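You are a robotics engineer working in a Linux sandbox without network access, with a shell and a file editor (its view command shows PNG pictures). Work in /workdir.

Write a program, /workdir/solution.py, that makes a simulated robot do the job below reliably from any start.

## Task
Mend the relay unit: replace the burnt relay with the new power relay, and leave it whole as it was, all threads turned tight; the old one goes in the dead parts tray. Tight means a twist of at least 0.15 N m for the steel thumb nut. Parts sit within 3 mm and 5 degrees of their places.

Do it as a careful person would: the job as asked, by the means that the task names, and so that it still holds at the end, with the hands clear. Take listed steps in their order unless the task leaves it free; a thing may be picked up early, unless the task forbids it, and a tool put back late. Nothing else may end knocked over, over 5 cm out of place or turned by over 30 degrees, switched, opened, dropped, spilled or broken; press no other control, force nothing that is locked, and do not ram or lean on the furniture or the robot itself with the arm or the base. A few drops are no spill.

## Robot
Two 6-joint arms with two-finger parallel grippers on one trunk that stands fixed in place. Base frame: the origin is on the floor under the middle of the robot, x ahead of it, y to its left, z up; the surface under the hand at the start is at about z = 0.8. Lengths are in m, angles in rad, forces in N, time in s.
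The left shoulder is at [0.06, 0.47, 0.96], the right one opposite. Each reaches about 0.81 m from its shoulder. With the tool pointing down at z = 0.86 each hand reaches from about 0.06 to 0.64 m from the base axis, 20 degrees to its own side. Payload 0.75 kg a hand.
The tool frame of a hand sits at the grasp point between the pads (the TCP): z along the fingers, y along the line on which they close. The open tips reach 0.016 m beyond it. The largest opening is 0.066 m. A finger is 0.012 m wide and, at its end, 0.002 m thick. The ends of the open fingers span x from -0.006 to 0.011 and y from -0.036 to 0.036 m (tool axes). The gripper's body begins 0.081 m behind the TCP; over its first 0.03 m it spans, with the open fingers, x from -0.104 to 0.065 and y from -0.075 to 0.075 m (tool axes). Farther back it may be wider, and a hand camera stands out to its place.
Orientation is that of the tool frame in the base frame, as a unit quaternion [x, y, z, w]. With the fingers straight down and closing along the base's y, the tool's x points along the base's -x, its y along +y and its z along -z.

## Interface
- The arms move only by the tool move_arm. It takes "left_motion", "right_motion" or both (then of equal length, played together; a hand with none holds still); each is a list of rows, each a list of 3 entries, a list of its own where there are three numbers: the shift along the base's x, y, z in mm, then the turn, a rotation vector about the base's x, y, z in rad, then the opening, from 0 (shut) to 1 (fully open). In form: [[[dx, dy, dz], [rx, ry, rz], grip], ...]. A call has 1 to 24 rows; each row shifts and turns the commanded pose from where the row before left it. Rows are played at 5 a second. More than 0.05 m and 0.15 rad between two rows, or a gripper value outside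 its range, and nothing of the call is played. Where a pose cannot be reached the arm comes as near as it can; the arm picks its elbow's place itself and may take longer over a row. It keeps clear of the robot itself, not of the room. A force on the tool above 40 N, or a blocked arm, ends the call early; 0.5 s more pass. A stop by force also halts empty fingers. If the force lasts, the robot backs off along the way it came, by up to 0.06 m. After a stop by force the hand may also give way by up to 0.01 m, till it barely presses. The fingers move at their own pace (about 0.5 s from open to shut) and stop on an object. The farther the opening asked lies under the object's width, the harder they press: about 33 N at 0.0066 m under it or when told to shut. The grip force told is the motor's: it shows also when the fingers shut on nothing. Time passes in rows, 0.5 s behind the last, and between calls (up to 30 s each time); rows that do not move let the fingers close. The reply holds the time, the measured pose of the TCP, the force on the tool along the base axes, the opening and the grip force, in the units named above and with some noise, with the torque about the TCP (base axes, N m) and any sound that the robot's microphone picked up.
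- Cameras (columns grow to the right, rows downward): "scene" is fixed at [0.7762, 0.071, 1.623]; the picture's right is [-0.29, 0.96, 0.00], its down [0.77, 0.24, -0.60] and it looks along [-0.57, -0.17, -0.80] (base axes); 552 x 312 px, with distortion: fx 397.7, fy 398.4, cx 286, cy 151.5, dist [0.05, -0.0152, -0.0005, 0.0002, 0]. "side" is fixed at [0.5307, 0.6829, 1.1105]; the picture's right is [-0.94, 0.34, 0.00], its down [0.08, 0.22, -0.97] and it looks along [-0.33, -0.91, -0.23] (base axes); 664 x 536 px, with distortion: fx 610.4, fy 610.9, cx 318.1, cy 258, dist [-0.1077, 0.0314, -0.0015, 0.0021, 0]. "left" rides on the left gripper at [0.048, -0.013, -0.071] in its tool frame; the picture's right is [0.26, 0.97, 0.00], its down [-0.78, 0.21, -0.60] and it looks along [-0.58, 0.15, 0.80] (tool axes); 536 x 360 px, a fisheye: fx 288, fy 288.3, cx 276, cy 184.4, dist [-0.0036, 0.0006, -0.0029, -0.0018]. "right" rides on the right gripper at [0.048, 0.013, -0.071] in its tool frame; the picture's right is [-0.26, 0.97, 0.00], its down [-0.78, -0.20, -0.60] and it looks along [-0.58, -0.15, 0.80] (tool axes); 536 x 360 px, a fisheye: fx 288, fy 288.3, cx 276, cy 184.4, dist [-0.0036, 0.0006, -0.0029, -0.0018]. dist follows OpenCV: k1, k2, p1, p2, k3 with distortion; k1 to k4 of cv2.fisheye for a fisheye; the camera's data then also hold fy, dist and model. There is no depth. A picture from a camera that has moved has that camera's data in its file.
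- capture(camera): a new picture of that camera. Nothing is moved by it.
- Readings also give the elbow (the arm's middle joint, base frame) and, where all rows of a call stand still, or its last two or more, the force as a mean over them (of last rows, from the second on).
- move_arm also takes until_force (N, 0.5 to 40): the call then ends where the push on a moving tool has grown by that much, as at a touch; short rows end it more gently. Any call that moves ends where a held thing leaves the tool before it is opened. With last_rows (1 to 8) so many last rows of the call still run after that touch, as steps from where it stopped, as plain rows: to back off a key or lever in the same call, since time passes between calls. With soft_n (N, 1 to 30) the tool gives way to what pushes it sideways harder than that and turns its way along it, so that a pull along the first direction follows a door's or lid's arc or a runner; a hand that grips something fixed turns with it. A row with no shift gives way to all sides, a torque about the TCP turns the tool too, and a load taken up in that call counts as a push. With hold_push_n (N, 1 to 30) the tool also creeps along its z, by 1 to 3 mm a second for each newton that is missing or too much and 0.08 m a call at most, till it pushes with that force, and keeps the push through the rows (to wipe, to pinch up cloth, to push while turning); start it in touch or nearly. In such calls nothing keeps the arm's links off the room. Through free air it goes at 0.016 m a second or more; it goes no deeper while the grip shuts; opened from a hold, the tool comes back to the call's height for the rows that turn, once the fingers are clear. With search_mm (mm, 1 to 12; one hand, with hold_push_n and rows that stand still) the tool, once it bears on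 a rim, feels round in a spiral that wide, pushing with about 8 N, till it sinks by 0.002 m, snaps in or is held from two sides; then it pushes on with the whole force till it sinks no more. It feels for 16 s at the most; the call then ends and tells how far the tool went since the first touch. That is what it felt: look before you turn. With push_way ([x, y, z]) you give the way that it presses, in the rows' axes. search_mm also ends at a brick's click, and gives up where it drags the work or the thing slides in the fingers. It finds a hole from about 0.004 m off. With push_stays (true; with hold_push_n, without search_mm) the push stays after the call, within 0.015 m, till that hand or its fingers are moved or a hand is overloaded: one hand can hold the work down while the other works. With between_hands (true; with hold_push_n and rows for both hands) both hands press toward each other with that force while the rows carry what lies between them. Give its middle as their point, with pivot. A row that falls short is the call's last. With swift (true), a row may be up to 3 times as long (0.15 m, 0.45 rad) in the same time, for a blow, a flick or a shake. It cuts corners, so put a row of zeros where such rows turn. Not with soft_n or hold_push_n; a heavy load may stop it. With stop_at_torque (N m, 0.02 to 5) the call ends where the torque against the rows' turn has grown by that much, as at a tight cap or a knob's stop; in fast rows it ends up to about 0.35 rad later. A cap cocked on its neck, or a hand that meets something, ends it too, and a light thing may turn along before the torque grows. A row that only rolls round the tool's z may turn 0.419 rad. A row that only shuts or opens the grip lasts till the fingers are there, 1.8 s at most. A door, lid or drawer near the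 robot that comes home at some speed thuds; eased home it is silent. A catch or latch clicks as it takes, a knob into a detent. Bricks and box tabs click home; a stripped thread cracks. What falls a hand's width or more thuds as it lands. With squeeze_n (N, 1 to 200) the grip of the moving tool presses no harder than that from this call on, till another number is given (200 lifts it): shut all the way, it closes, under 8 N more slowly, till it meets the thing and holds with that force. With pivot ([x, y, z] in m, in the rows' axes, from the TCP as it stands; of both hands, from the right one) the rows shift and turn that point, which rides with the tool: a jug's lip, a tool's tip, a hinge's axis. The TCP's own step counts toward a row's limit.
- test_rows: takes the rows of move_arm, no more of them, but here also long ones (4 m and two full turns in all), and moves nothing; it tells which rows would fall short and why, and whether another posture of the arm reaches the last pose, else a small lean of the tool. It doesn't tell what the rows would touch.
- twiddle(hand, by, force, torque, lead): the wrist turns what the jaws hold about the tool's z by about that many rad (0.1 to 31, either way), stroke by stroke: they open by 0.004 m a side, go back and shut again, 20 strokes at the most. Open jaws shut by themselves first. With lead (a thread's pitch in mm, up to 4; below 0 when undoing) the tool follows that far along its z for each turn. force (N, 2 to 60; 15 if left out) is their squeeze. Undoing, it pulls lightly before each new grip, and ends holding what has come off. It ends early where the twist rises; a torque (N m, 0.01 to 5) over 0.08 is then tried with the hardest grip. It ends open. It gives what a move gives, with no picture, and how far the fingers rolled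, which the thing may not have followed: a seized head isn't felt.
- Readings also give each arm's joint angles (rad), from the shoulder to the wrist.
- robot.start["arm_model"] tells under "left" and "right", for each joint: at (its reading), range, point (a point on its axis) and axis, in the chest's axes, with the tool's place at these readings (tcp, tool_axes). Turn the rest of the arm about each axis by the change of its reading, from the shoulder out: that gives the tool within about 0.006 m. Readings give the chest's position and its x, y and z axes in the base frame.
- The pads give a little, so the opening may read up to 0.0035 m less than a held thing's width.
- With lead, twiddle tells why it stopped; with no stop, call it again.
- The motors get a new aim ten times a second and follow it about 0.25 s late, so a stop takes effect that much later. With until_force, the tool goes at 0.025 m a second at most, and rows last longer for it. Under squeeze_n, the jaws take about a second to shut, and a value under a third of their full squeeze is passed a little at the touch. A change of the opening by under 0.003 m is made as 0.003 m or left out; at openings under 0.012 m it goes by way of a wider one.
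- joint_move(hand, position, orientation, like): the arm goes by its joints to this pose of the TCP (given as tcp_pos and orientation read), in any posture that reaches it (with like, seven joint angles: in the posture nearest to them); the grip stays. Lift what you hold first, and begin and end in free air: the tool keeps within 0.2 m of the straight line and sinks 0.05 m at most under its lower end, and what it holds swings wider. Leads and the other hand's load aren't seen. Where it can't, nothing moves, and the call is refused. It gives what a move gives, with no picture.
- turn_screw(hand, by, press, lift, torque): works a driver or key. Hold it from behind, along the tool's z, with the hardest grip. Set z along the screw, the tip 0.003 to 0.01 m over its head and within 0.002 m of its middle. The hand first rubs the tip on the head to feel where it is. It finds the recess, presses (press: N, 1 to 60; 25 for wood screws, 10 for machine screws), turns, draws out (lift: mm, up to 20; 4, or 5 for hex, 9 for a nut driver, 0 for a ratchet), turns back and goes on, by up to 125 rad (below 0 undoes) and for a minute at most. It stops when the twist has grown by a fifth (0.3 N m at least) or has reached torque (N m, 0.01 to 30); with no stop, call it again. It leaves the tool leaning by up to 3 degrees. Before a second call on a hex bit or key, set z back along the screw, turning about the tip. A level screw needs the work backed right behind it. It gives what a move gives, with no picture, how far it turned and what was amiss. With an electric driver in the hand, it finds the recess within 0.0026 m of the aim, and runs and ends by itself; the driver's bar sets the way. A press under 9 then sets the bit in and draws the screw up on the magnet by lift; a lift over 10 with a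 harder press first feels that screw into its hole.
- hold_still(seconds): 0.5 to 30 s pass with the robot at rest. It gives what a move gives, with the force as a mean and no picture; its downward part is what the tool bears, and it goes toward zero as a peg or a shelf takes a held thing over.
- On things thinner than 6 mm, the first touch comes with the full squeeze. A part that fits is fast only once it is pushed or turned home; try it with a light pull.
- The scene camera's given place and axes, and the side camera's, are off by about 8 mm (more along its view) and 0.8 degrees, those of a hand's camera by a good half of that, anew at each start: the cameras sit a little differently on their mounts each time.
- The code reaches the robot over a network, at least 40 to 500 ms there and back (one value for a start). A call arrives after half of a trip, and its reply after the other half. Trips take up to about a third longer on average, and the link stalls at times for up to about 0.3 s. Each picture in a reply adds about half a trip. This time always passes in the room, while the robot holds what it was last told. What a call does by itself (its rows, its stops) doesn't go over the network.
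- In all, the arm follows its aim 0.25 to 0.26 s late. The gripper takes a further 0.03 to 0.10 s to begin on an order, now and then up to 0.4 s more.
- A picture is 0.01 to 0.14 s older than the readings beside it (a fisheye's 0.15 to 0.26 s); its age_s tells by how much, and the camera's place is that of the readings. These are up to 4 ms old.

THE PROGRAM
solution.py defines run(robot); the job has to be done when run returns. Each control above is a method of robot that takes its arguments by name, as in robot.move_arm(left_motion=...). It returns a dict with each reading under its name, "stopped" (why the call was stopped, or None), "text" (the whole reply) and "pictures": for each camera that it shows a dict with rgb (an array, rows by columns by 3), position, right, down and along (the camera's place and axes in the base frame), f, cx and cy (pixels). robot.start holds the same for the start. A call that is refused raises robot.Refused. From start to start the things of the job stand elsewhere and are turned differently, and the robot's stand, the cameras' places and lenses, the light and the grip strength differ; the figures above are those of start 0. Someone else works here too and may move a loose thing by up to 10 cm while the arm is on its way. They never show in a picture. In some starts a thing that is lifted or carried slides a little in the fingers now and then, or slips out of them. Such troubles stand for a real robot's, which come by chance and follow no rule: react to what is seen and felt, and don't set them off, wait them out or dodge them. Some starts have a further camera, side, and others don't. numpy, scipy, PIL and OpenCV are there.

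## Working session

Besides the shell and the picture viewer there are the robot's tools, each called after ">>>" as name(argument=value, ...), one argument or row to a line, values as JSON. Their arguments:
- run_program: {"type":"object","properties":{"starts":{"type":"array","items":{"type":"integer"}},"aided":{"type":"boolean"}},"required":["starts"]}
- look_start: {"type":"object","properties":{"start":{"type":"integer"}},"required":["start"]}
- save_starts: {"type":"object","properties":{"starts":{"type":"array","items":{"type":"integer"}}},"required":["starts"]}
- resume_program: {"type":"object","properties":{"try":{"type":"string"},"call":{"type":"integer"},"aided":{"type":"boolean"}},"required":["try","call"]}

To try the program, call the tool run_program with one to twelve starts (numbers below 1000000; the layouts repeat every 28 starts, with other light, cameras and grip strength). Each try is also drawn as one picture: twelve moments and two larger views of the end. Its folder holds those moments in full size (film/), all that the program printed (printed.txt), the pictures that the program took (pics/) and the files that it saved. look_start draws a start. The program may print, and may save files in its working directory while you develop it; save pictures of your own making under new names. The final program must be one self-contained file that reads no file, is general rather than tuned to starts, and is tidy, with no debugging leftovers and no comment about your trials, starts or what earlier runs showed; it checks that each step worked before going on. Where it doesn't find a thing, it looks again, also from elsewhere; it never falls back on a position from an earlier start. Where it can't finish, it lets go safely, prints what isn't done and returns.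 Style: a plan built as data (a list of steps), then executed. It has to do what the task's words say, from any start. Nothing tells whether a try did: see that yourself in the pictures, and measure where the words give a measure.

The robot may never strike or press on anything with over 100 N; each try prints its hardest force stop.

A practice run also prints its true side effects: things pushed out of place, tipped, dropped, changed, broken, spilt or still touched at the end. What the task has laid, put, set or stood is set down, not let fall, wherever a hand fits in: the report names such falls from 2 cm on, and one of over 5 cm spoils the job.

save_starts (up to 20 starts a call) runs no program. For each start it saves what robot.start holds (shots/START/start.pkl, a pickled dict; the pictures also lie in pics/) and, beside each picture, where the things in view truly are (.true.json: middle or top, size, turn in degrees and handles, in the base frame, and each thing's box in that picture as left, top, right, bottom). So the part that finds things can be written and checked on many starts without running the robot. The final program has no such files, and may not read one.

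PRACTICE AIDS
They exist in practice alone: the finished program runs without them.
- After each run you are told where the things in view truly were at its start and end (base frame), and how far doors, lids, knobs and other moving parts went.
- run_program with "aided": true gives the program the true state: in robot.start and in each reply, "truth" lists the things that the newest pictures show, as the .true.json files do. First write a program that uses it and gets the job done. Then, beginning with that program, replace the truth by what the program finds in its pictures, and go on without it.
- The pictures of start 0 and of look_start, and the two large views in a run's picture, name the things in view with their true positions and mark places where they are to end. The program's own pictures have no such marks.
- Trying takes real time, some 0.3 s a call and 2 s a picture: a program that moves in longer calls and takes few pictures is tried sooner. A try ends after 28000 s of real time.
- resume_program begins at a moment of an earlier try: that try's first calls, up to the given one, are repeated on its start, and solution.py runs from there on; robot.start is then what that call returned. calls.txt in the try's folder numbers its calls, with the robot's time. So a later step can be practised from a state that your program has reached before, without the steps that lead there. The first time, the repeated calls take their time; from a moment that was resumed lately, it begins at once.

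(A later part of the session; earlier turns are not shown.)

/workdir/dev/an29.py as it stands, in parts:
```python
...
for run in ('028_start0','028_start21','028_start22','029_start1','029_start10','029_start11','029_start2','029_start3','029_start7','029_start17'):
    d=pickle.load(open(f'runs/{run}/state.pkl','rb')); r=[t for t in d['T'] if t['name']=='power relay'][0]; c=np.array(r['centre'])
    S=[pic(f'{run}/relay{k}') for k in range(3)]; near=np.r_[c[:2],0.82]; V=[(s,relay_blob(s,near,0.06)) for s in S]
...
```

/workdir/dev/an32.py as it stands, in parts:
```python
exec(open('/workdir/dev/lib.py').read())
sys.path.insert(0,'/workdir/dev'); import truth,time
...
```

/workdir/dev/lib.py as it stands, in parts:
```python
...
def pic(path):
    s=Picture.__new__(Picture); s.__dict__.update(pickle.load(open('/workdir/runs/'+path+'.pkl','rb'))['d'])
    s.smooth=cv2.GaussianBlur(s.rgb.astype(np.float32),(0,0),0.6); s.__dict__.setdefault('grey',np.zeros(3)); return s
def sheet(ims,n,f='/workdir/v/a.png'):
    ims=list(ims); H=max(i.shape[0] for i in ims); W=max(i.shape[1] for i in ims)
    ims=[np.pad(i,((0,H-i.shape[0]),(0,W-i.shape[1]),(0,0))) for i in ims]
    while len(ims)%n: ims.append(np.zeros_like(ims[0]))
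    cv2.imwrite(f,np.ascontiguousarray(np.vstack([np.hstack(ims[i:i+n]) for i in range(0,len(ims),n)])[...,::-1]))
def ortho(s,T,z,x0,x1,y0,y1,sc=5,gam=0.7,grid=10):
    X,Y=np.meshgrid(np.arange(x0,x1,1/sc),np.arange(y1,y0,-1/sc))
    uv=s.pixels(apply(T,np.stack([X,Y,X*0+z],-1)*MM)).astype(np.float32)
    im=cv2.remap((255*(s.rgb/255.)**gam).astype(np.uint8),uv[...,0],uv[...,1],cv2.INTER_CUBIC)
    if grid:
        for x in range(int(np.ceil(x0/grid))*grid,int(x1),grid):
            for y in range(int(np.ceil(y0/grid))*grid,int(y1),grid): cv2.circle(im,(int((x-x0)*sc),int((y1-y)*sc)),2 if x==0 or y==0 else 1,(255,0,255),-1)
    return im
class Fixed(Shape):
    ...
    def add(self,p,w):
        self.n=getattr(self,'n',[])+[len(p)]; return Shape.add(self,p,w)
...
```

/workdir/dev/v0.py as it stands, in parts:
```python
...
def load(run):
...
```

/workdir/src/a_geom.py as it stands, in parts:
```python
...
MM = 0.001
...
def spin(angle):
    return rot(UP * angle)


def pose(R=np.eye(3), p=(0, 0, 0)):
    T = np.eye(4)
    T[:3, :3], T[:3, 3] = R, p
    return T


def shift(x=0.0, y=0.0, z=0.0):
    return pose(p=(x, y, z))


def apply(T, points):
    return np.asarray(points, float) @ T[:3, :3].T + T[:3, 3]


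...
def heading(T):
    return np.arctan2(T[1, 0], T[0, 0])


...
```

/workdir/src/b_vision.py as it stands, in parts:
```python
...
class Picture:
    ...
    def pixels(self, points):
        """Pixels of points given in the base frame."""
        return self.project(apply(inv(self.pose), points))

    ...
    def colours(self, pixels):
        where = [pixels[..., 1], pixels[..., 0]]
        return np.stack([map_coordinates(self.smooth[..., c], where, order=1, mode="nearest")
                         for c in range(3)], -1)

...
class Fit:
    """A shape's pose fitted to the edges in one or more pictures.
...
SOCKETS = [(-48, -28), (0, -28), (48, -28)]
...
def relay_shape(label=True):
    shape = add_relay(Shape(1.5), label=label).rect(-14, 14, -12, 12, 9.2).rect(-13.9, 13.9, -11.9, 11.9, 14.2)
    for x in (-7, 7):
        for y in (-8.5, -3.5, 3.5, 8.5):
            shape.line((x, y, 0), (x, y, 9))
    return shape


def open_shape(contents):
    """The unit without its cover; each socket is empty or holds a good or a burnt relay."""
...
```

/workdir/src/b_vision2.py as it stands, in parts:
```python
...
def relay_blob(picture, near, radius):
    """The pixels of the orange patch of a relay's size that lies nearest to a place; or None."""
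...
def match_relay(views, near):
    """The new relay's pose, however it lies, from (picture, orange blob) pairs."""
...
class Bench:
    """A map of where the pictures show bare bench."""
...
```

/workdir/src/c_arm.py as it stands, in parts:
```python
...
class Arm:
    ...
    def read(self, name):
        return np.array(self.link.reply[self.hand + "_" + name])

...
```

```bash
cd /workdir; ls runs; ls runs/029_start1; cat runs/029_start1/log.txt; cat runs/022_start15/log.txt | cut -c1-220 | head -80
```

```text
003_start3
005_start0
005_start1
005_start2
005_start4
005_start5
005_start7
006_start15
006_start44
007_start9
008_start15
009_start15
010_start15
011_start15
012_start15
013_start15
014_start15
015_start15
016_start15
017_start15
018_start15
019_start15
020_start15
021_start15
022_start15
023_start15
024_start15
025_start15
026_start15
027_start15
028_start0
028_start21
028_start22
028_start4
029_start1
029_start10
029_start11
029_start12
029_start13
029_start17
029_start2
029_start3
029_start5
029_start6
029_start7
029_start8
calls.txt
film
film.png
left0.pkl
left1.pkl
leftcal0.pkl
leftcal1.pkl
leftcal2.pkl
leftcal3.pkl
leftcal4.pkl
leftcal5.pkl
log.txt
pics
printed.txt
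relay0.pkl
relay1.pkl
relay2.pkl
rightcal0.pkl
rightcal1.pkl
rightcal2.pkl
rightcal3.pkl
rightcal4.pkl
rightcal5.pkl
scene.pkl
solution.py
state.pkl
zone0.pkl
zone1.pkl
scene 0.9117647058823529 [ 0.4  -0.08]
cal [ 0.15  0.05  0.06 -2.52  0.06  0.89] [-2.21 -3.06  1.08  0.79 -4.2   1.58] [0.8  0.6  2.15 0.54 0.77 0.41]
U [  3.44  -7.29 -49.  ] -0.3042544598055912
view [-15.93  -9.14   8.05 -52.75 154.8  400.25]
cal [ 0.09  0.11  0.05 -0.29 -0.46 -2.66] [-6.78  0.11  0.4   3.02  2.99 -0.88] [0.6  0.89 1.33 1.82 0.4  1.34]
U2 [-2.89  7.35  0.    0.    0.   13.45]
time 97.8
u [-0.52  0.34  0.18  1.49  2.63  2.49] 0.90 354
U [ 0.32 -0.11  0.8 ] [0. 0. 1.]
c0 [  3.37   4.44   1.04   0.82 -10.91   7.23] 0.99 177
grip t 584.6 p [ 359.32 -560.01  880.03] F [0.9, -0.5, 2.2] T [-0.1, 0.18, -0.11] w 0.0125 32.8 roll -1.759 None []
c1 [ 0.6  -0.31 -0.44  6.8  -1.8  -3.08] 0.95 128
up t 590.9 p [ 360.15 -559.4   991.26] F [-0.2, 0.5, -6.9] T [-0.08, -0.07, -0.06] w 0.0125 32.9 roll -1.761 None []
d0 [ 0.07  0.18  0.02 -1.94  0.41 -0.22] 0.90 123
over t 604.2 p [ 320.8  -113.06  984.73] F [3.3, 4.4, 0.0] T [-0.07, -0.01, 0.1] w 0.0125 32.5 roll -0.546 None []
[ -0.34   0.04  81.53   1.93   4.63 -12.49] [('unit ', [0.319, -0.116, 0.946], -100.0, 1), ('relay', [0.319, -0.116, 0.849], -100.0, 0)]
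d t 606.5 p [ 321.09 -112.96  962.91] F [0.2, 1.3, 1.4] T [-0.1, 0.01, -0.1] w 0.0125 33.2 roll -0.546 None []
d1 [ 0.04 -0.09  0.    0.7   0.32  1.08] 0.91 128
[  0.42   0.67  59.38   8.16  -0.81 -15.55]
d t 609.7 p [ 320.86 -114.07  943.33] F [0.3, 1.1, 1.6] T [-0.04, 0.04, -0.06] w 0.0125 32.9 roll -0.546 None []
d1 [ 0.03  0.06 -0.01 -0.52  0.24 -0.19] 0.89 122
[  0.17  -0.48  39.73   7.78  -0.58 -16.92]
d t 613.0 p [ 321.36 -113.67  926.2 ] F [1.3, 1.4, 0.9] T [-0.09, 0.06, 0.05] w 0.0125 33.4 roll -0.545 None []
d1 [ 0.01  0.04 -0.01 -0.37  0.01 -0.18] 0.93 127
[  0.55  -0.2   22.69   7.61  -0.51 -17.99]
[-0.53 -0.35 20.24 -7.48  4.24  9.28] [('unit ', [0.318, -0.115, 0.885], -99.0, 1), ('relay', [0.319, -0.116, 0.849], -100.0, 0)]
d t 624.2 p [ 320.84 -111.66  920.46] F [3.7, 5.6, -0.2] T [-0.07, 0.07, -0.06] w 0.0125 33.0 roll -0.564 None []
[ 0.42  1.27 17.28  0.68 -1.85  8.84]
d t 625.2 p [ 320.55 -112.67  917.26] F [3.7, 5.9, -0.2] T [-0.08, 0.02, -0.08] w 0.0125 33.0 roll -0.564 None []
[ 0.42  0.24 14.07  0.5  -4.72  8.57]
d t 626.3 p [ 320.38 -113.38  914.19] F [3.2, 4.5, -0.1] T [-0.07, 0.07, 0.08] w 0.0125 32.6 roll -0.564 None []
[ 0.43 -0.05 10.99  4.6  -6.45  8.19]
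d t 627.3 p [ 320.5  -113.39  911.91] F [3.3, 3.0, -0.9] T [-0.07, 0.06, 0.06] w 0.0125 33.4 roll -0.562 None []
[ 0.57  0.24  8.71  7.38 -6.69  7.94]
d t 628.4 p [ 320.11 -113.8   909.12] F [3.2, 2.2, 0.1] T [-0.07, 0.07, 0.0] w 0.0125 32.6 roll -0.56 None []
[  0.61  -0.06   5.92   8.53 -10.94   4.86]
d t 629.4 p [ 320.03 -113.41  907.64] F [2.4, 2.0, 0.8] T [-0.04, 0.03, 0.04] w 0.0125 33.0 roll -0.559 None []
[  0.54   0.63   4.44  11.33 -11.1    3.31]
d t 630.5 p [ 319.94 -114.21  905.24] F [1.9, 1.4, 1.4] T [-0.03, 0.07, 0.02] w 0.0125 33.0 roll -0.559 None []
[  0.47  -0.18   2.04  11.27 -11.21   4.48]
d t 631.5 p [ 320.74 -114.02  903.34] F [4.6, 2.6, 3.8] T [-0.25, 0.17, 0.04] w 0.0125 32.8 roll -0.557 None []
[  1.85  -0.02   0.15  11.   -16.82   4.39]
d t 632.5 p [ 320.74 -113.72  902.95] F [5.0, 2.4, 8.6] T [-0.17, 0.25, 0.06] w 0.0125 33.0 roll -0.555 None []
[  1.99   0.41  -0.24  12.32 -18.24   1.5 ]
[('unit ', [0.319, -0.116, 0.864], -99.0, 0), ('relay', [0.319, -0.116, 0.849], -100.0, 0)]
e [-0.17  0.01 -0.55  0.83 -8.34 -0.07] 0.86 154
[('unit ', [0.318, -0.116, 0.864], -100.0, 0), ('relay', [0.319, -0.116, 0.849], -100.0, 0)]
n0 [ 3.06  1.61 -1.79  0.1   0.98 -0.  ] 0.95 84
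nut t 647.6 p [ 269.51 -411.28  816.86] F [-0.8, 1.6, 5.4] T [0.03, 0.01, -0.04] w 0.0224 32.8 roll 0.194 None []
n1 [-0.21 -0.29 -1.    0.66  6.65  0.01] 0.95 58
H [-0.8  -0.43 17.64] [-0.01  0.   -1.  ]
n2 [ 0.5  -0.87  0.06 -3.31 -2.76  3.7 ] 0.87 117
n3h [-0.29 -0.02  0.67 -2.75 -5.04  0.  ] 0.92 54
n3 [-1.05  0.49  0.03  5.09  9.27 -5.01] 0.79 176
[-0.    0.11  2.39] [0.01 0.01 1.  ]
d t 675.1 p [ 320.68 -185.76  917.68] F [4.6, 4.9, 0.2] T [-0.04, 0.06, 0.1] w 0.0218 32.8 roll -2.704 None []
[-0.27  0.1   1.09]
d t 676.2 p [ 320.99 -185.47  916.31] F [3.7, 3.2, 1.0] T [-0.04, 0.1, 0.05] w 0.0218 33.3 roll -2.704 None []
[ 0.11  0.44 -0.29]
d t 677.2 p [ 321.11 -185.49  914.84] F [3.2, 2.3, 1.6] T [-0.04, 0.08, -0.02] w 0.0218 32.8 roll -2.704 None []
[ 0.29  0.51 -1.76]
d t 678.3 p [ 321.12 -185.3   913.76] F [1.6, 1.7, 2.5] T [-0.04, 0.12, 0.05] w 0.0218 33.2 roll -2.704 None []
[ 0.34  0.74 -2.84]
d t 679.3 p [ 320.54 -185.81  910.57] F [0.5, 0.0, 2.1] T [-0.05, 0.09, 0.04] w 0.0218 33.0 roll -2.704 None []
[-0.21  0.24 -6.04]
d t 680.3 p [ 320.96 -185.52  909.29] F [0.2, 0.8, 2.5] T [-0.05, 0.08, 0.06] w 0.0218 33.1 roll -2.704 None []
[ 0.2   0.57 -7.32]
d t 681.4 p [ 320.57 -185.82  907.89] F [0.9, 0.4, 2.1] T [0.02, 0.12, 0.04] w 0.0218 33.1 roll -2.704 None []
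[-0.19  0.26 -8.72]
d t 682.5 p [ 320.66 -185.82  907.78] F [0.2, 0.4, 6.0] T [-0.01, 0.11, 0.03] w 0.0218 32.9 roll -2.704 None []
[-0.09  0.23 -8.83]
d t 683.5 p [ 320.77 -185.82  907.79] F [3.7, 1.5, 10.8] T [-0.11, 0.15, -0.02] w 0.0218 32.8 roll -2.704 None []
[ 0.01  0.26 -8.81]
[('steel', [0.328, -0.412, 0.807], -6.0, 0), ('steel', [0.319, -0.187, 0.898], -179.0, 0)]
t t 688.4 p [ 320.8  -185.94  905.63] F [0.9, 1.2, 7.2] T [-0.03, -0.05, 0.09] w 0.0221 17.6 roll 2.78 None []
[('steel', [0.328, -0.412, 0.807], -6.0, 0), ('steel', [0.319, -0.187, 0.897], -132.0, 0), ('relay', [0.319, -0.116, 0.849], -100.0, 0)]
t t 699.2 p [ 320.11 -186.98  907.17] F [-2.1, -3.9, 0.4] T [-0.06, 0.08, 0.07] w 0.0227 12.5 roll 2.794 None []
[('steel', [0.328, -0.412, 0.807], -6.0, 0), ('steel', [0.319, -0.187, 0.897], -84.0, 0), ('relay', [0.319, -0.116, 0.849], -100.0, 0)]
t t 710.0 p [ 320.68 -186.31  905.27] F [4.4, 4.5, 3.1] T [-0.02, 0.12, 0.08] w 0.0224 12.7 roll 2.782 None []
[('steel', [0.328, -0.412, 0.807], -6.0, 0), ('steel', [0.319, -0.187, 0.896], -39.0, 0), ('relay', [0.319, -0.116, 0.849], -100.0, 0)]
t t 723.0 p [ 320.59 -185.92  904.7 ] F [7.0, 6.9, -0.6] T [-0.04, 0.12, 0.05] w 0.0221 15.2 roll 2.784 None []
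[('steel', [0.328, -0.412, 0.807], -6.0, 0), ('steel', [0.319, -0.187, 0.895], 18.0, 0), ('relay', [0.319, -0.116, 0.849], -100.0, 0)]
t t 735.6 p [ 320.34 -186.58  904.49] F [-0.5, -1.8, -0.5] T [-0.04, 0.0, 0.1] w 0.0227 12.6 roll 2.784 None []
[('steel', [0.328, -0.412, 0.807], -6.0, 0), ('steel', [0.319, -0.187, 0.894], 67.0, 0), ('relay', [0.319, -0.116, 0.849], -100.0, 0)]
t t 749.3 p [ 320.19 -187.38  903.52] F [-1.9, -2.0, 0.7] T [0.11, 0.06, 0.08] w 0.0224 12.6 roll 2.78 None []
[('steel', [0.328, -0.412, 0.807], -6.0, 0), ('steel', [0.319, -0.187, 0.893], 110.0, 0), ('relay', [0.319, -0.116, 0.849], -100.0, 0)]
t t 762.4 p [ 321.31 -184.51  901.51] F [-4.0, -4.1, 0.8] T [0.11, 0.03, 0.15] w 0.0221 15.1 roll 2.789 None []
```

```bash
cd /workdir; ls runs/020_start15 runs/017_start15 runs/018_start15| head -80; cat runs/020_start15/log.txt | cut -c1-200; python3 - <<'E'
exec(open('dev/lib.py').read())
ims=[]
for r in ['028_start0','029_start1','029_start2','028_start4','029_start5','029_start6','029_start7','029_start8','029_start10','029_start11','029_start12','029_start13','029_start17','028_start21','028_start22','029_start3']:
    d=pickle.load(open(f'runs/{r}/state.pkl','rb')); s=pic(r+'/relay0')
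    n=np.array([t for t in d['T2'] if t['name']=='power relay'][0]['centre'])
    b=relay_blob(s,n,0.05); u=b.mean(0).astype(int)
    im=(255*(s.rgb/255.)**0.6).astype(np.uint8); im=np.pad(im,((100,100),(100,100),(0,0)))[u[1]+100-60:u[1]+100+60,u[0]+100-70:u[0]+100+70]
    im=cv2.resize(im,None,fx=2.4,fy=2.4,interpolation=cv2.INTER_CUBIC); cv2.putText(im,r[9:],(3,20),0,0.7,(255,255,0),2); ims.append(im)
sheet(ims,4)
E
```

```text
runs/017_start15:
calls.txt
film
film.png
in0.pkl
in1.pkl
in2.pkl
in3.pkl
in4.pkl
log.txt
pics
printed.txt
s4.pkl
solution.py

runs/018_start15:
calls.txt
film
film.png
l0.pkl
l1.pkl
log.txt
p0.pkl
p1.pkl
p2.pkl
p3.pkl
p4.pkl
pics
printed.txt
q0.pkl
q1.pkl
q2.pkl
s5.pkl
s6.pkl
solution.py

runs/020_start15:
b0.pkl
b0h.png
calls.txt
film
film.png
i0.pkl
i0.png
i0h.png
i1.pkl
i1.png
i1h.png
j0.pkl
j0.png
j0h.png
k.pkl
log.txt
n0.pkl
n0.png
n1.pkl
n1h.png
pics
printed.txt
s7.pkl
s8.pkl
solution.py
b0 held [ -0.56   0.02   1.86  13.49 -21.22   5.17] 0.8518518518518519 69
over t 511.1 p [ 255.41 -280.22  849.87] F [1.9, 0.4, 2.3] T [-0.04, 0.04, 0.11] w 0.0227 32.9 roll -0.696 None []
[('burnt', [0.252, -0.281, 0.83], -101.0, 0)]
d t 512.4 p [ 254.93 -279.94  847.89] F [0.4, -1.5, 2.9] T [-0.1, 0.01, 0.07] w 0.0227 32.7 roll -0.695 None []
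d t 513.4 p [ 255.47 -279.35  846.02] F [1.6, 0.3, 3.8] T [-0.06, 0.08, 0.02] w 0.0227 32.8 roll -0.695 None []
d t 514.4 p [ 255.38 -279.36  844.53] F [1.1, 0.8, 3.5] T [-0.07, 0.06, 0.07] w 0.0227 33.2 roll -0.695 None []
d t 515.5 p [ 255.49 -279.49  842.45] F [1.4, -0.1, 5.9] T [-0.07, 0.11, 0.05] w 0.0227 33.2 roll -0.695 None []
d t 516.5 p [ 255.62 -279.59  842.36] F [0.5, -1.8, 15.1] T [-0.14, 0.18, 0.0] w 0.0227 32.5 roll -0.695 None []
[('burnt', [0.253, -0.281, 0.822], -101.0, 0)]
new [  2.11   0.14  -0.1  -41.73 -27.99 -41.92] 0.5590909090909091
grip t 529.8 p [ 362.36 -316.78  857.25] F [1.8, 1.6, 5.9] T [-0.06, 0.16, -0.06] w 0.0227 33.3 roll -1.309 None []
lift t 530.9 p [ 360.51 -317.6   859.64] F [-1.8, -0.5, -4.4] T [0.06, -0.1, -0.02] w 0.0227 33.1 roll -1.309 None []
lift t 531.9 p [ 360.77 -317.43  863.67] F [-1.0, 0.1, -5.3] T [0.02, -0.1, -0.08] w 0.0227 33.0 roll -1.311 None []
lift t 533.0 p [ 360.84 -317.4   867.45] F [-1.4, -0.4, -5.4] T [0.02, -0.11, 0.0] w 0.0227 33.1 roll -1.311 None []
lift t 534.0 p [ 361.42 -317.28  872.23] F [0.8, 1.5, -4.9] T [0.02, -0.1, -0.03] w 0.0227 32.8 roll -1.311 None []
n1 held [ -1.37  -0.81  -1.18 -10.38 -51.28 -14.06] 0.9636363636363636 106
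i0 held [ 0.01  0.22  0.01 -4.4  -0.34 -7.76] 1.0 110
i0 open [-1.81 -2.11  0.35 -5.35  0.67 20.24] 0.9471698113207547 251
i1 held [ 0.07  0.03 -0.07 -0.2   0.83  1.46] 0.9545454545454546 105
i1 open [ 0.32  0.03 -0.07  1.59  0.54 -1.25] 0.9134199134199135 211
j0 held [-0.01 -0.23  0.04  4.17 -0.19 -2.44] 0.9272727272727272 102
j0 open [ 0.02  0.06  0.    0.99 -0.09 -0.71] 0.9181818181818182 202
err [ 0.27  0.42 -0.68  0.98 -1.19 -1.32] [('power', [0.299, -0.064, 0.855], -100.0, 0), ('power', [0.29, -0.111, 0.867], -99.0, 1), ('power', [0.283, -0.159, 0.855], -100.0, 0), ('relay', [0.319, -0.
push t 551.0 p [ 292.56 -111.01  889.15] F [1.0, 0.1, 2.8] T [-0.08, -0.01, -0.01] w 0.0227 32.8 roll -0.517 None []
[-0.06 -0.05 11.58 -1.    1.17  1.26]
push t 552.1 p [ 292.59 -111.51  886.87] F [0.5, 1.3, 1.9] T [-0.02, -0.03, -0.07] w 0.0227 32.9 roll -0.517 None []
[-0.02 -0.43  9.31  1.77  0.91  1.01]
push t 553.1 p [ 292.19 -111.62  886.17] F [1.2, 0.9, 4.5] T [-0.1, 0.06, -0.03] w 0.0227 32.8 roll -0.517 None []
[-0.35 -0.47  8.61  3.1  -0.55  0.91]
push t 554.2 p [ 293.21 -111.62  885.18] F [1.0, 0.7, 7.2] T [-0.15, 0.11, -0.05] w 0.0227 33.7 roll -0.517 None []
[ 0.67 -0.47  7.62  3.13 -0.68  2.32]
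push t 555.2 p [ 293.22 -111.82  884.69] F [0.9, -0.1, 9.3] T [-0.13, 0.14, -0.05] w 0.0227 32.8 roll -0.517 None []
[ 0.74 -0.62  7.13  4.44 -2.14  0.78]
push t 556.3 p [ 293.53 -111.93  883.8 ] F [0.4, -1.3, 12.5] T [-0.23, 0.12, -0.03] w 0.0227 32.7 roll -0.517 None []
[ 1.12 -0.66  6.24  5.77 -3.65  0.69]
push t 557.3 p [ 293.43 -111.83  882.81] F [-0.1, 0.4, 13.4] T [-0.23, 0.12, -0.03] w 0.0227 33.2 roll -0.517 None []
[ 1.1  -0.51  5.25  7.11 -5.13  0.59]
push t 558.4 p [ 293.54 -111.83  882.51] F [-0.8, -2.5, 14.7] T [-0.24, 0.2, -0.02] w 0.0227 32.7 roll -0.517 None []
[ 1.2  -0.51  4.96  7.1  -5.15  0.57]
push t 559.4 p [ 293.86 -111.83  882.13] F [-0.6, -2.0, 15.6] T [-0.31, 0.2, -0.03] w 0.0227 32.8 roll -0.517 None []
[ 1.53 -0.38  4.58  9.91 -5.35  0.47]
push t 560.5 p [ 293.76 -111.93  881.53] F [-0.7, -2.9, 20.2] T [-0.35, 0.22, -0.02] w 0.0227 32.8 roll -0.517 None []
[ 1.44 -0.48  3.98  9.9  -5.37  0.42]
push t 561.5 p [ 293.78 -111.93  877.73] F [-1.2, -2.5, 17.5] T [-0.35, 0.2, -0.01] w 0.0227 33.0 roll -0.515 None ['heard: snap']
[ 1.45 -0.61  0.17  6.99 -5.25 -2.57]
push t 562.5 p [ 293.78 -111.93  877.73] F [-1.6, -2.8, 22.3] T [-0.46, 0.21, -0.07] w 0.0227 32.6 roll -0.515 None []
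[ 1.45 -0.61  0.17  6.99 -5.25 -2.58]
push t 563.6 p [ 293.88 -111.74  877.64] F [-1.6, -3.8, 24.5] T [-0.51, 0.18, -0.06] w 0.0227 33.1 roll -0.515 None []
[ 1.68 -0.3   0.09  9.7  -8.18 -2.65]
push t 564.6 p [ 293.89 -111.64  877.66] F [-2.2, -4.3, 27.4] T [-0.47, 0.24, -0.03] w 0.0227 33.1 roll -0.515 None []
[ 1.64 -0.13  0.11 11.15 -6.88 -2.69]
push t 565.6 p [ 293.99 -111.64  877.66] F [-3.6, -5.2, 31.3] T [-0.47, 0.26, -0.02] w 0.0227 32.7 roll -0.515 None []
[ 1.74 -0.13  0.11 11.16 -6.89 -2.69]
[('power', [0.299, -0.064, 0.855], -100.0, 0), ('power', [0.291, -0.111, 0.854], -99.0, 0), ('power', [0.283, -0.159, 0.855], -100.0, 0), ('relay', [0.319, -0.116, 0.849], -100.0, 0)]
[('power', [0.299, -0.064, 0.855], -100.0, 0), ('power', [0.291, -0.111, 0.854], -99.0, 0), ('power', [0.283, -0.159, 0.855], -100.0, 0), ('relay', [0.319, -0.116, 0.849], -100.0, 0)]
```

View /workdir/v/a.png

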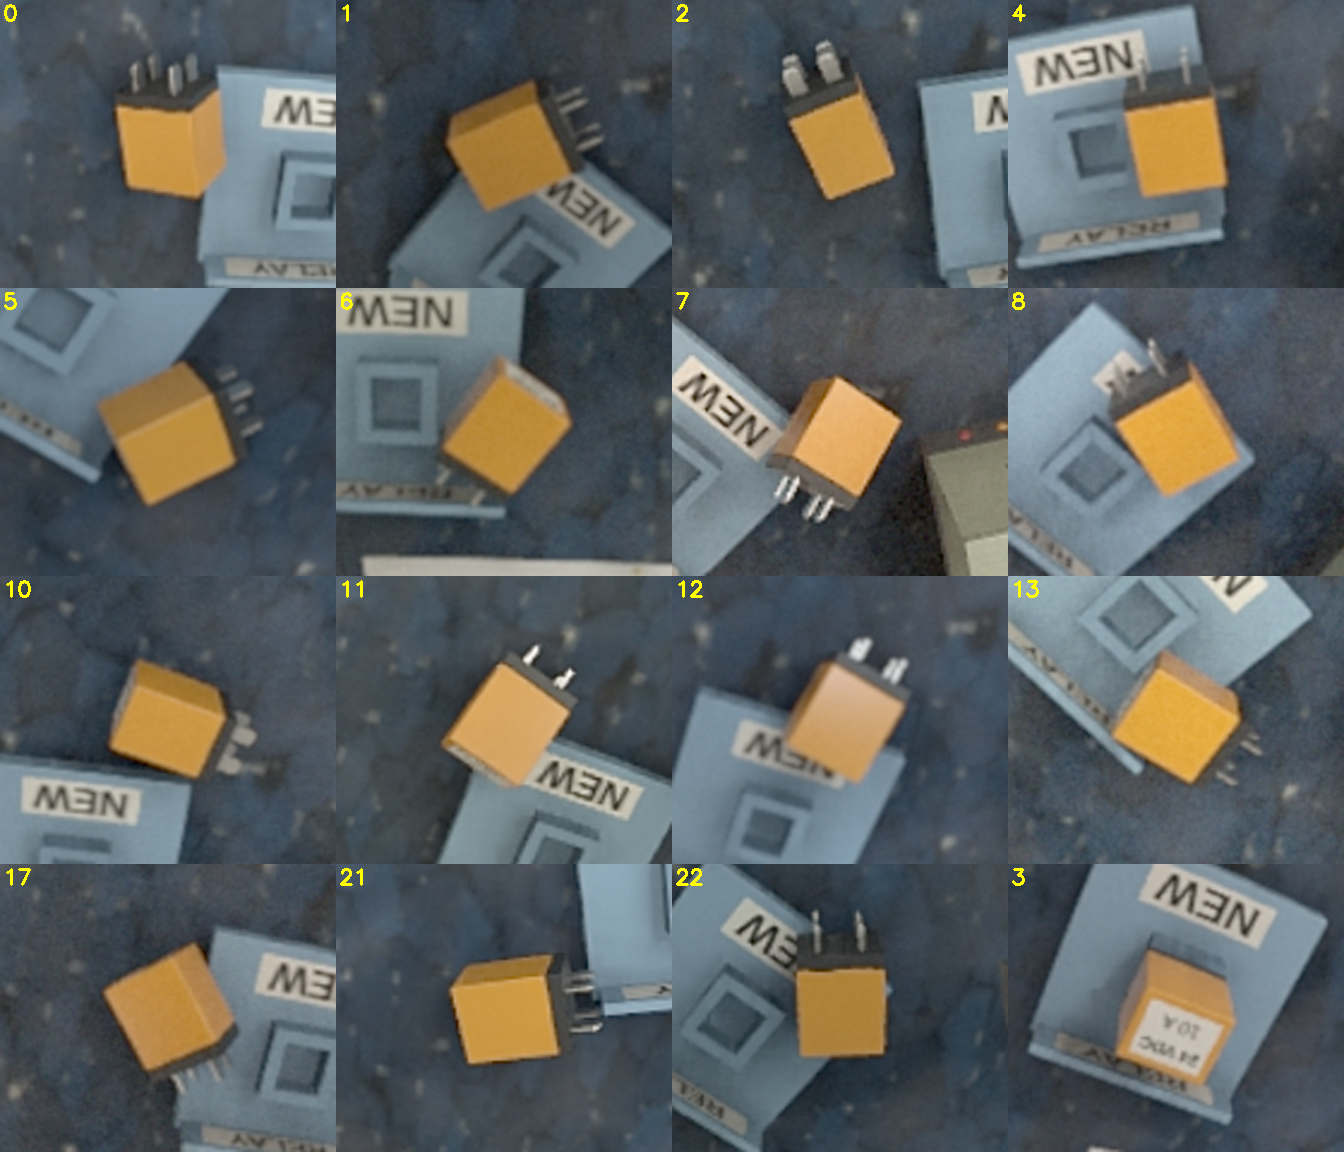

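```bash
cd /workdir; python3 - <<'E'
exec(open('dev/lib.py').read())
ims=[]
d=pickle.load(open('runs/020_start15/s8.pkl','rb')); U=d['U']
def prof(s,N):
    g=np.mgrid[-9:9.1:0.5,-7.5:7.6:0.5,45:45:1j][...,0].transpose(1,2,0)*MM
    c=np.log(s.colours(s.pixels(apply(N,g))).mean(2)+5); return np.round((np.percentile(c,90)-c).mean(0)*100).astype(int)
for name in ['020_start15/k','020_start15/i0','017_start15/in1','017_start15/in2']:
    s=pic(name); V=Fit(open_shape(['good','burnt','good']),[(s,s.pose)],U,[0.005]*2+[0.002,0.008,0.008,0.05],(12,8,5,3,2,2)).pose
    for x,y in SOCKETS:
        N=V@shift(x*MM,y*MM,0.032); ims.append(ortho(s,N,45,-18,18,-16,16,6,grid=0)); print(name,x,prof(s,N))
for r,ks in (('029_start3',['relay0','relay1','relay2']),):
    d=pickle.load(open(f'runs/{r}/state.pkl','rb')); n=np.array([t for t in d['T2'] if t['name']=='power relay'][0]['centre'])
    S=[pic(r+'/'+k) for k in ks]; N,m,_=match_relay([(s,relay_blob(s,n,0.05)) for s in S],n); print(N[:3,3],N[:3,2],np.degrees(heading(N)))
    N=pose(spin(heading(N)),N[:3,3])
    for q in range(2):
        f=Fit(relay_shape(),[(s,s.pose) for s in S],N@pose(spin(q*np.pi/2)),[0.004]*3+[0.02,0.02,0.1]); print(q,f.score,f.pose[:3,3])
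        if q==0: N0=f.pose
    for s in S:
        f=Fit(relay_shape(),[(s,s.pose)],N0,[0.003]*3+[0.02,0.02,0.1]); print(f.score); ims.append(ortho(s,f.pose,45,-18,18,-16,16,6,grid=0)); print(prof(s,f.pose))
sheet(ims,6)
E
```

```text
020_start15/k -48 [ 0  0  3 12 18 18 17 14 12 14 14 10  3  1  2  2  2  2  1  3 14 33 45 41 37 39 44 37 18  5  2]
020_start15/k 0 [ 2  3  4 11 22 22 24 21 18 19 21 16  7  3  3  4  4  3  3  3  8 29 48 46 39 38 42 47 27  7  2]
020_start15/k 48 [ 1  1  2 14 19 18 20 15 14 16 19 10  2  2  2  2  2  2  2  2 11 42 49 41 35 36 45 45 16  2  2]
020_start15/i0 -48 [ 61  79 106 119 115 107 103 100  97  92  87  77  59  39  27  23  21  20  19  18  17  16  15  15  19  25  27  27  28  33  36]
020_start15/i0 0 [16 26 38 45 46 45 43 41 40 40 40 40 40 41 42 43 45 49 52 52 53 54 54 53 52 50 47 44 43 44 44]
020_start15/i0 48 [ 8  8 10 15 17 17 19 20 19 17 14  9  3  1  1  1  1  1  2  5 13 29 44 52 52 48 44 33 14  4  3]
017_start15/in1 -48 [ -1  -1   1   7  17  19  20  23  32  49  67  83 101 118 136 146 150 153 156 159 161 164 165 167 169 171 172 174 177 179 181]
017_start15/in1 0 [ 8  9  9  9  8  8  8  8  8  8 10 11 12 10  8  8  8  9 10 10 11 12 13 14 15 16 16 14 10  6  2]
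017_start15/in1 48 [ 0  0  1  8 17 18 19 18 15 15 16 12  5  1  1  1  1  1  0  1  8 26 42 44 38 37 43 43 26  7  2]
017_start15/in2 -48 [ 0  2  6 12 15 17 16 13 13 13 12  7  3  1  0  0  0  0  0  3 12 28 37 39 36 36 34 25 14  4  1]
017_start15/in2 0 [ 8  8  9  8  8  7  7  7  7  7  8 10 12 13 11  8  8  9  9 10 11 11 12 13 14 15 17 18 18 15  8]
017_start15/in2 48 [ 0  0  2 12 17 15 15 13 13 14 15  9  2  1  1  1  2  2  2  3 14 37 44 39 35 36 44 41 17  5  4]
[ 0.43 -0.27  0.81] [ 0.01 -0.02  1.  ] 84.00154899522356
0 0.8945981554677207 [ 0.43 -0.27  0.81]
1 0.48226018396846254 [ 0.43 -0.27  0.81]
0.9604743083003953
[ 5 10 20 30 36 37 38 38 34 24 13  6  2  1  1  1  1  3  6  9 13 14 15 16 16 15 12  7  3  0  0]
0.8858267716535433
[ 1  4 13 28 35 34 33 34 34 29 16  5  1  1  1  1  0  1  2  7 11 13 13 14 16 17 15  9  3  0 -1]
0.9047619047619048
[ 2  7 17 28 36 38 40 39 34 24 12  4  1  0  0  0  0  2  5  9 13 15 15 16 16 15 12  7  3  1  0]
```

View /workdir/v/a.png

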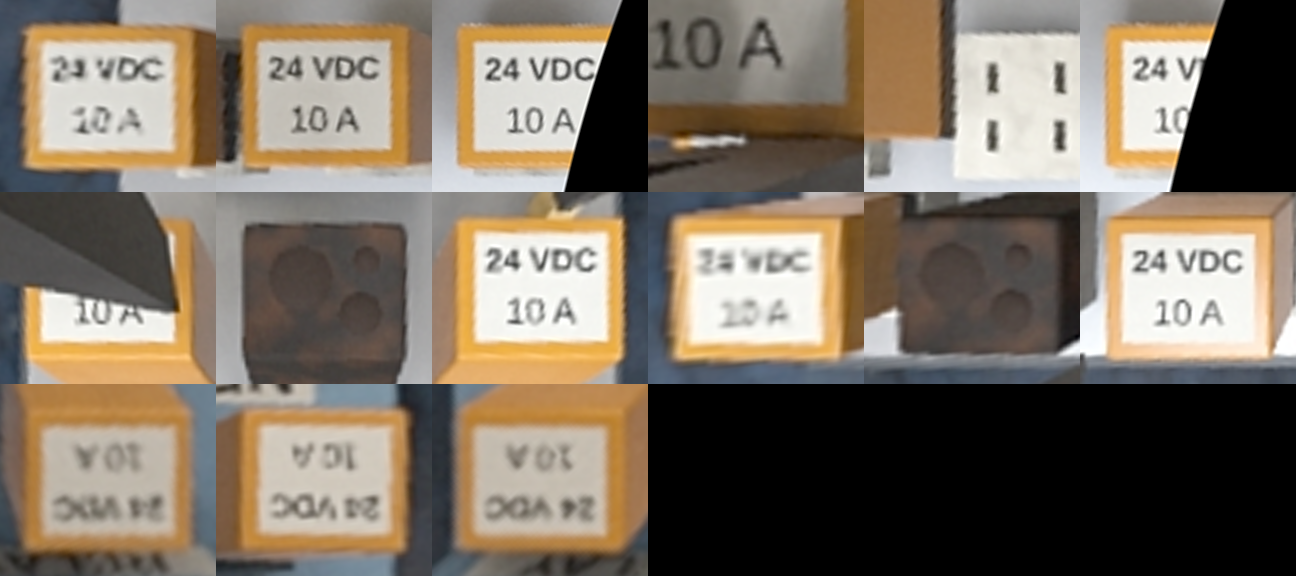

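```bash
cd /workdir; python3 - <<'E'
exec(open('dev/lib.py').read())
ims=[]
for r in ['028_start0','029_start1','029_start2','028_start4','029_start5','029_start6','029_start7','029_start8','029_start10','029_start11','029_start12','029_start13','029_start17','028_start21','028_start22','029_start3']:
    b=Bench()
    for k in ['zone0','zone1','left0','left1']: b.add(pic(r+'/'+k))
    room=b.room(); im=np.dstack([np.clip(room/0.16*255,0,255),(room>0)*90,(room>0.085)*200]).astype(np.uint8)
    im=cv2.resize(im[::-1,::-1],None,fx=1.7,fy=1.7,interpolation=cv2.INTER_NEAREST)
    px=lambda x,y:(int((0.95-y)/0.005*1.7),int((0.7-x)/0.005*1.7))
    for sy in(-0.47,0.47):
        for rr in (0.28,0.5): cv2.circle(im,px(0.06,sy),int(rr/0.005*1.7),(255,255,255),1)
    cv2.putText(im,r[9:],(3,20),0,0.7,(255,255,0),2); ims.append(im)
sheet(ims,2)
E
```

```text
(no output)
```

View /workdir/v/a.png

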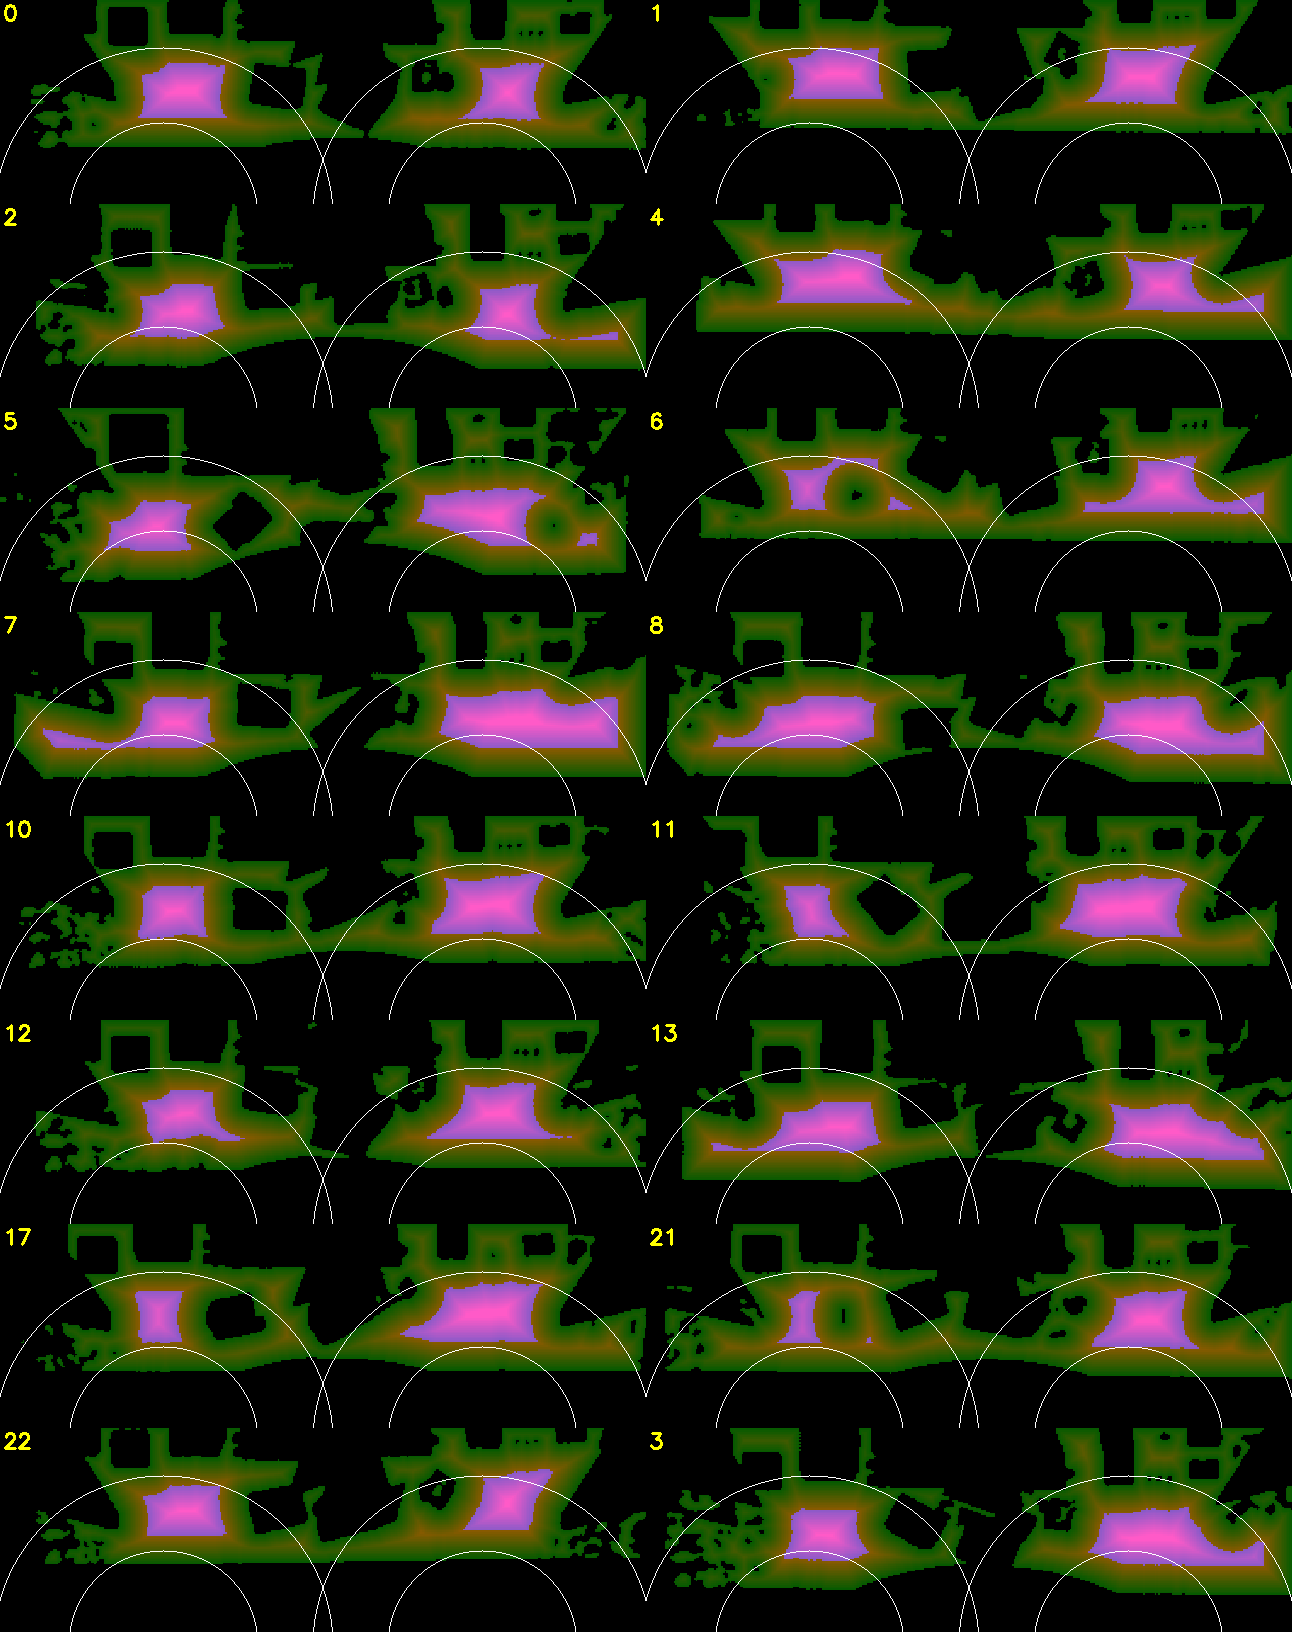

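```bash
cd /workdir; cut -c1-170 runs/019_start15/log.txt | head -24; echo; cut -c1-200 runs/026_start15/log.txt | head -16; echo; cut -c1-200 runs/027_start15/log.txt; grep -h "grip_force\|gripped" -r runs/*/log.txt | head -3; cat runs/029_start1/printed.txt | head
```

```text
rock 0 0.05 t 472.6 p [ 294.14 -107.29  875.28] F [3.3, 5.4, -0.6] T [0.13, 0.3, 0.07] w 0.0227 32.4 roll -0.436 None []
rock 0 -0.05 t 475.0 p [ 297.13 -108.39  875.59] F [-4.5, -5.0, -8.0] T [0.16, -0.27, -0.08] w 0.0227 33.5 roll -0.524 None []
rock 0 0.05 t 481.8 p [ 294.24 -107.07  875.67] F [6.2, 8.6, -6.9] T [-0.04, 0.18, 0.06] w 0.0227 32.9 roll -0.438 None []
rock 0 -0.05 t 484.2 p [ 294.76 -109.5   877.02] F [-4.1, -5.3, -13.1] T [0.21, -0.29, 0.08] w 0.0227 33.1 roll -0.529 None []
mid t 485.5 p [ 293.98 -108.85  877.1 ] F [0.6, 2.9, -7.0] T [0.02, 0.16, 0.19] w 0.0227 33.0 roll -0.496 None []
[([0.291, -0.111, 0.857], -100.0, 1), ([0.319, -0.116, 0.849], -100.0, 0)]
rock 0 0.1 t 488.0 p [ 290.47 -108.2   877.35] F [3.7, 7.1, -3.7] T [-0.22, 0.25, 0.18] w 0.0227 33.1 roll -0.403 None []
rock 0 -0.1 t 490.5 p [ 299.29 -108.58  888.39] F [-6.2, -7.5, 0.1] T [0.04, -0.07, -0.05] w 0.0227 33.2 roll -0.571 None []
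rock 0 0.1 t 497.1 p [ 294.   -106.25  888.36] F [4.6, 8.1, -2.4] T [-0.05, 0.04, 0.06] w 0.0227 32.9 roll -0.391 None []
rock 0 -0.1 t 499.6 p [ 298.35 -108.99  895.38] F [-4.9, -7.8, -1.8] T [0.0, -0.09, -0.05] w 0.0227 32.9 roll -0.567 None []
mid t 500.8 p [ 299.14 -105.95  890.24] F [5.4, 8.4, -1.3] T [0.0, 0.08, 0.04] w 0.0227 33.2 roll -0.494 None []
[([0.296, -0.109, 0.87], -100.0, 1), ([0.319, -0.116, 0.849], -100.0, 0)]

[-100.0, -100.0, -100.0]
-0.3 0.03 0.08 [1.37 0.08 0.16] -17.3 -0.08 -0.07 [-2.1 -2.3 -0.7] 0.0218 [] [-100.0, -83.0, -100.0]
-0.3 0.03 0.12 [0.56 0.   1.33] -17.5 -0.1 -0.06 [-2.3 -4.1  1.6] 0.0224 [] [-100.0, -63.0, -100.0]
-0.3 0.03 0.16 [-0.93 -0.89  0.21] -17.3 -0.05 -0.13 [ 0.3 -0.7 -1. ] 0.0221 [] [-100.0, -47.0, -100.0]
-0.3 0.03 0.2 [1.2  0.21 2.68] -17.2 -0.01 -0.07 [-4.4 -4.5 -0.1] 0.0221 [] [-100.0, -27.0, -100.0]
-0.3 0.03 0.2 [-0.71 -0.72 -0.95] -17.4 -0.06 -0.08 [ 1.4  1.7 -0.9] 0.0224 [] [-100.0, -10.0, -100.0]
0.5 0.05 0.1 [ 0.76 -0.12  0.26] 29.2 0.1 0.09 [-3.5 -3.8  0.6] 0.0224 [] [-100.0, -38.0, -100.0]
0.5 0.05 0.13 [ 2.54 -1.32  0.13] 29.0 0.06 0.11 [-4.5 -6.9  0.3] 0.0224 [] [-100.0, -64.0, -100.0]
0.5 0.05 0.16 [-0.18  0.27 -0.25] 29.3 0.01 0.14 [ 5.7  5.1 -0.2] 0.0224 [] [-100.0, -92.0, -100.0]
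0.5 0.05 0.18 [-2.6   1.96 -0.05] 29.1 0.11 0.25 [7.1 6.6 0.3] 0.0218 [] [-100.0, -113.0, -100.0]
0.5 0.05 0.2 [-1.28  0.3  -0.2 ] 14.6 0.05 -0.22 [-2.8 -1.4 -0.1] 0.0218 ['stopped in row 7 (ri'] [-100.0, -122.0, -100.0]
0.5 0.05 0.22 [-2.48  1.57  0.55] 29.4 0.09 0.18 [2.9 2.9 0.4] 0.0218 [] [-100.0, -124.0, -100.0]
0.5 0.05 0.22 [-3.17  1.15  0.58] 18.9 -0.03 -0.27 [ 1.1  1.2 -0.1] 0.0218 ['stopped in row 8 (ri'] [-100.0, -124.0, -100.0]
-0.3 0.03 0.3 [1.92 0.13 0.75] -17.0 0.06 -0.24 [-0.9 -0.4  1.6] 0.0221 [] [-100.0, -115.0, -100.0]
-0.3 0.03 0.3 [ 0.12 -0.81 -0.03] -17.2 -0.05 -0.12 [0.5 1.6 0.2] 0.0224 [] [-100.0, -98.0, -100.0]
[1, 0, 0] [ 323.24 -112.12  904.38] [13.4 17.7 -0.4] [-0.23  0.1  -0.06] 0.0125 [] [('relay', [0.322, -0.113, 0.849], -100.0, 0)]

[ 0.11  0.11 -0.99]
0 [ 0.64 -0.31 -0.2 ] [ 3.3  2.3 -0.1] 0.0224 [] [([0.321, -0.183, 0.893], -140.0, 0), ([0.322, -0.112, 0.849], -100.0, 0)]
1 [ 0.39 -0.53  4.41] [ 2.5  2.6 -0.9] 0.0221 [] [([0.321, -0.184, 0.894], -170.0, 0), ([0.322, -0.113, 0.849], -100.0, 0)]
2 [ 0.79 -0.44  3.8 ] [ 5.6  5.4 -2.8] 0.0221 [] [([0.321, -0.184, 0.895], 161.0, 0), ([0.322, -0.113, 0.849], -100.0, 0)]
3 [ 0.47 -0.44  3.99] [ 5.   5.4 -1.8] 0.0221 [] [([0.321, -0.184, 0.896], 131.0, 0), ([0.322, -0.113, 0.849], -100.0, 0)]
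4 [ 0.36 -0.34  3.89] [ 4.4  5.3 -1.2] 0.0221 [] [([0.321, -0.184, 0.897], 101.0, 0), ([0.321, -0.113, 0.849], -100.0, 0)]
5 [ 0.64 -0.61  6.09] [ 3.7  5.1 -3.4] 0.0221 [] [([0.321, -0.184, 0.898], 71.0, 0), ([0.321, -0.113, 0.849], -100.0, 0)]
6 [-1.14 -1.62  7.24] [2.6 2.9 0.3] 0.0221 [] [([0.32, -0.185, 0.899], 37.0, 17), ([0.321, -0.113, 0.849], -100.0, 0)]
7 [ 0.42 -0.35  6.52] [-4.7 -4.5 -0.2] 0.0218 [] [([0.32, -0.184, 0.9], 8.0, 7), ([0.321, -0.113, 0.849], -100.0, 0)]
8 [-0.43 -1.17  7.29] [-0.8  1.7 -1. ] 0.0224 [] [([0.32, -0.184, 0.899], -31.0, 13), ([0.321, -0.113, 0.849], -100.0, 0)]
0 [ 0.28 -0.16  4.98] [3.5 2.4 0.3] 0.0224 2.67 [] [([0.321, -0.184, 0.898], 22.0, 0), ([0.321, -0.113, 0.849], -100.0, 0)]
1 [0.78 0.27 4.81] [2.9 1.8 1.3] 0.0221 2.789 [] [([0.321, -0.184, 0.897], 75.0, 0), ([0.321, -0.113, 0.849], -100.0, 0)]
2 [ 0.07 -0.86  3.88] [ 1.7 -1.1  1.5] 0.0221 2.805 [] [([0.321, -0.184, 0.896], 107.0, 0), ([0.321, -0.113, 0.849], -100.0, 0)]
3 [ 0.18 -0.87  2.78] [-1.9 -4.2  0.8] 0.0221 2.808 [] [([0.321, -0.184, 0.895], 138.0, 0), ([0.321, -0.113, 0.849], -100.0, 0)]
4 [ 0.33 -0.13  2.34] [0.1 1.3 0.4] 0.0221 2.793 [] [([0.321, -0.184, 0.894], 167.0, 0), ([0.321, -0.113, 0.849], -100.0, 0)]
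5 [ 0.54 -0.17  0.82] [ 0.5 -2.1  1.5] 0.0221 2.822 [] [([0.321, -0.184, 0.893], -164.0, 0), ([0.321, -0.113, 0.849], -100.0, 0)]
6 [ 0.26 -0.56 -0.57] [-1.1 -0.4 -0.4] 0.023 1.632 ['stopped in row 12 (r'] [([0.321, -0.184, 0.892], -66.0, 0), ([0.321, -0.113, 0.849], -100.0, 0)]
7 [ 1.97 -0.72  0.06] [1.9 2.7 0.3] 0.0227 -2.47 ['stopped in row 3 (ri'] [([0.321, -0.184, 0.892], -77.0, 0), ([0.321, -0.113, 0.849], -100.0, 0)]
8 [ 0.39 -0.5  -0.76] [-1.5 -1.4 -0.2] 0.0224 -2.648 ['stopped in row 2 (ri'] [([0.321, -0.184, 0.892], -64.0, 0), ([0.321, -0.113, 0.849], -100.0, 0)]
9 [ 1.48 -0.55  1.27] [0.4 2.  0.5] 0.0221 -2.548 ['stopped in row 3 (ri'] [([0.321, -0.184, 0.892], -69.0, 0), ([0.321, -0.113, 0.849], -100.0, 0)]
gripped t 386.4 p [ 322.43 -113.57  904.58] F [5.3, 5.4, 1.8] T [-0.1, 0.18, 0.07] w 0.0125 32.9 roll -0.531 None []
```

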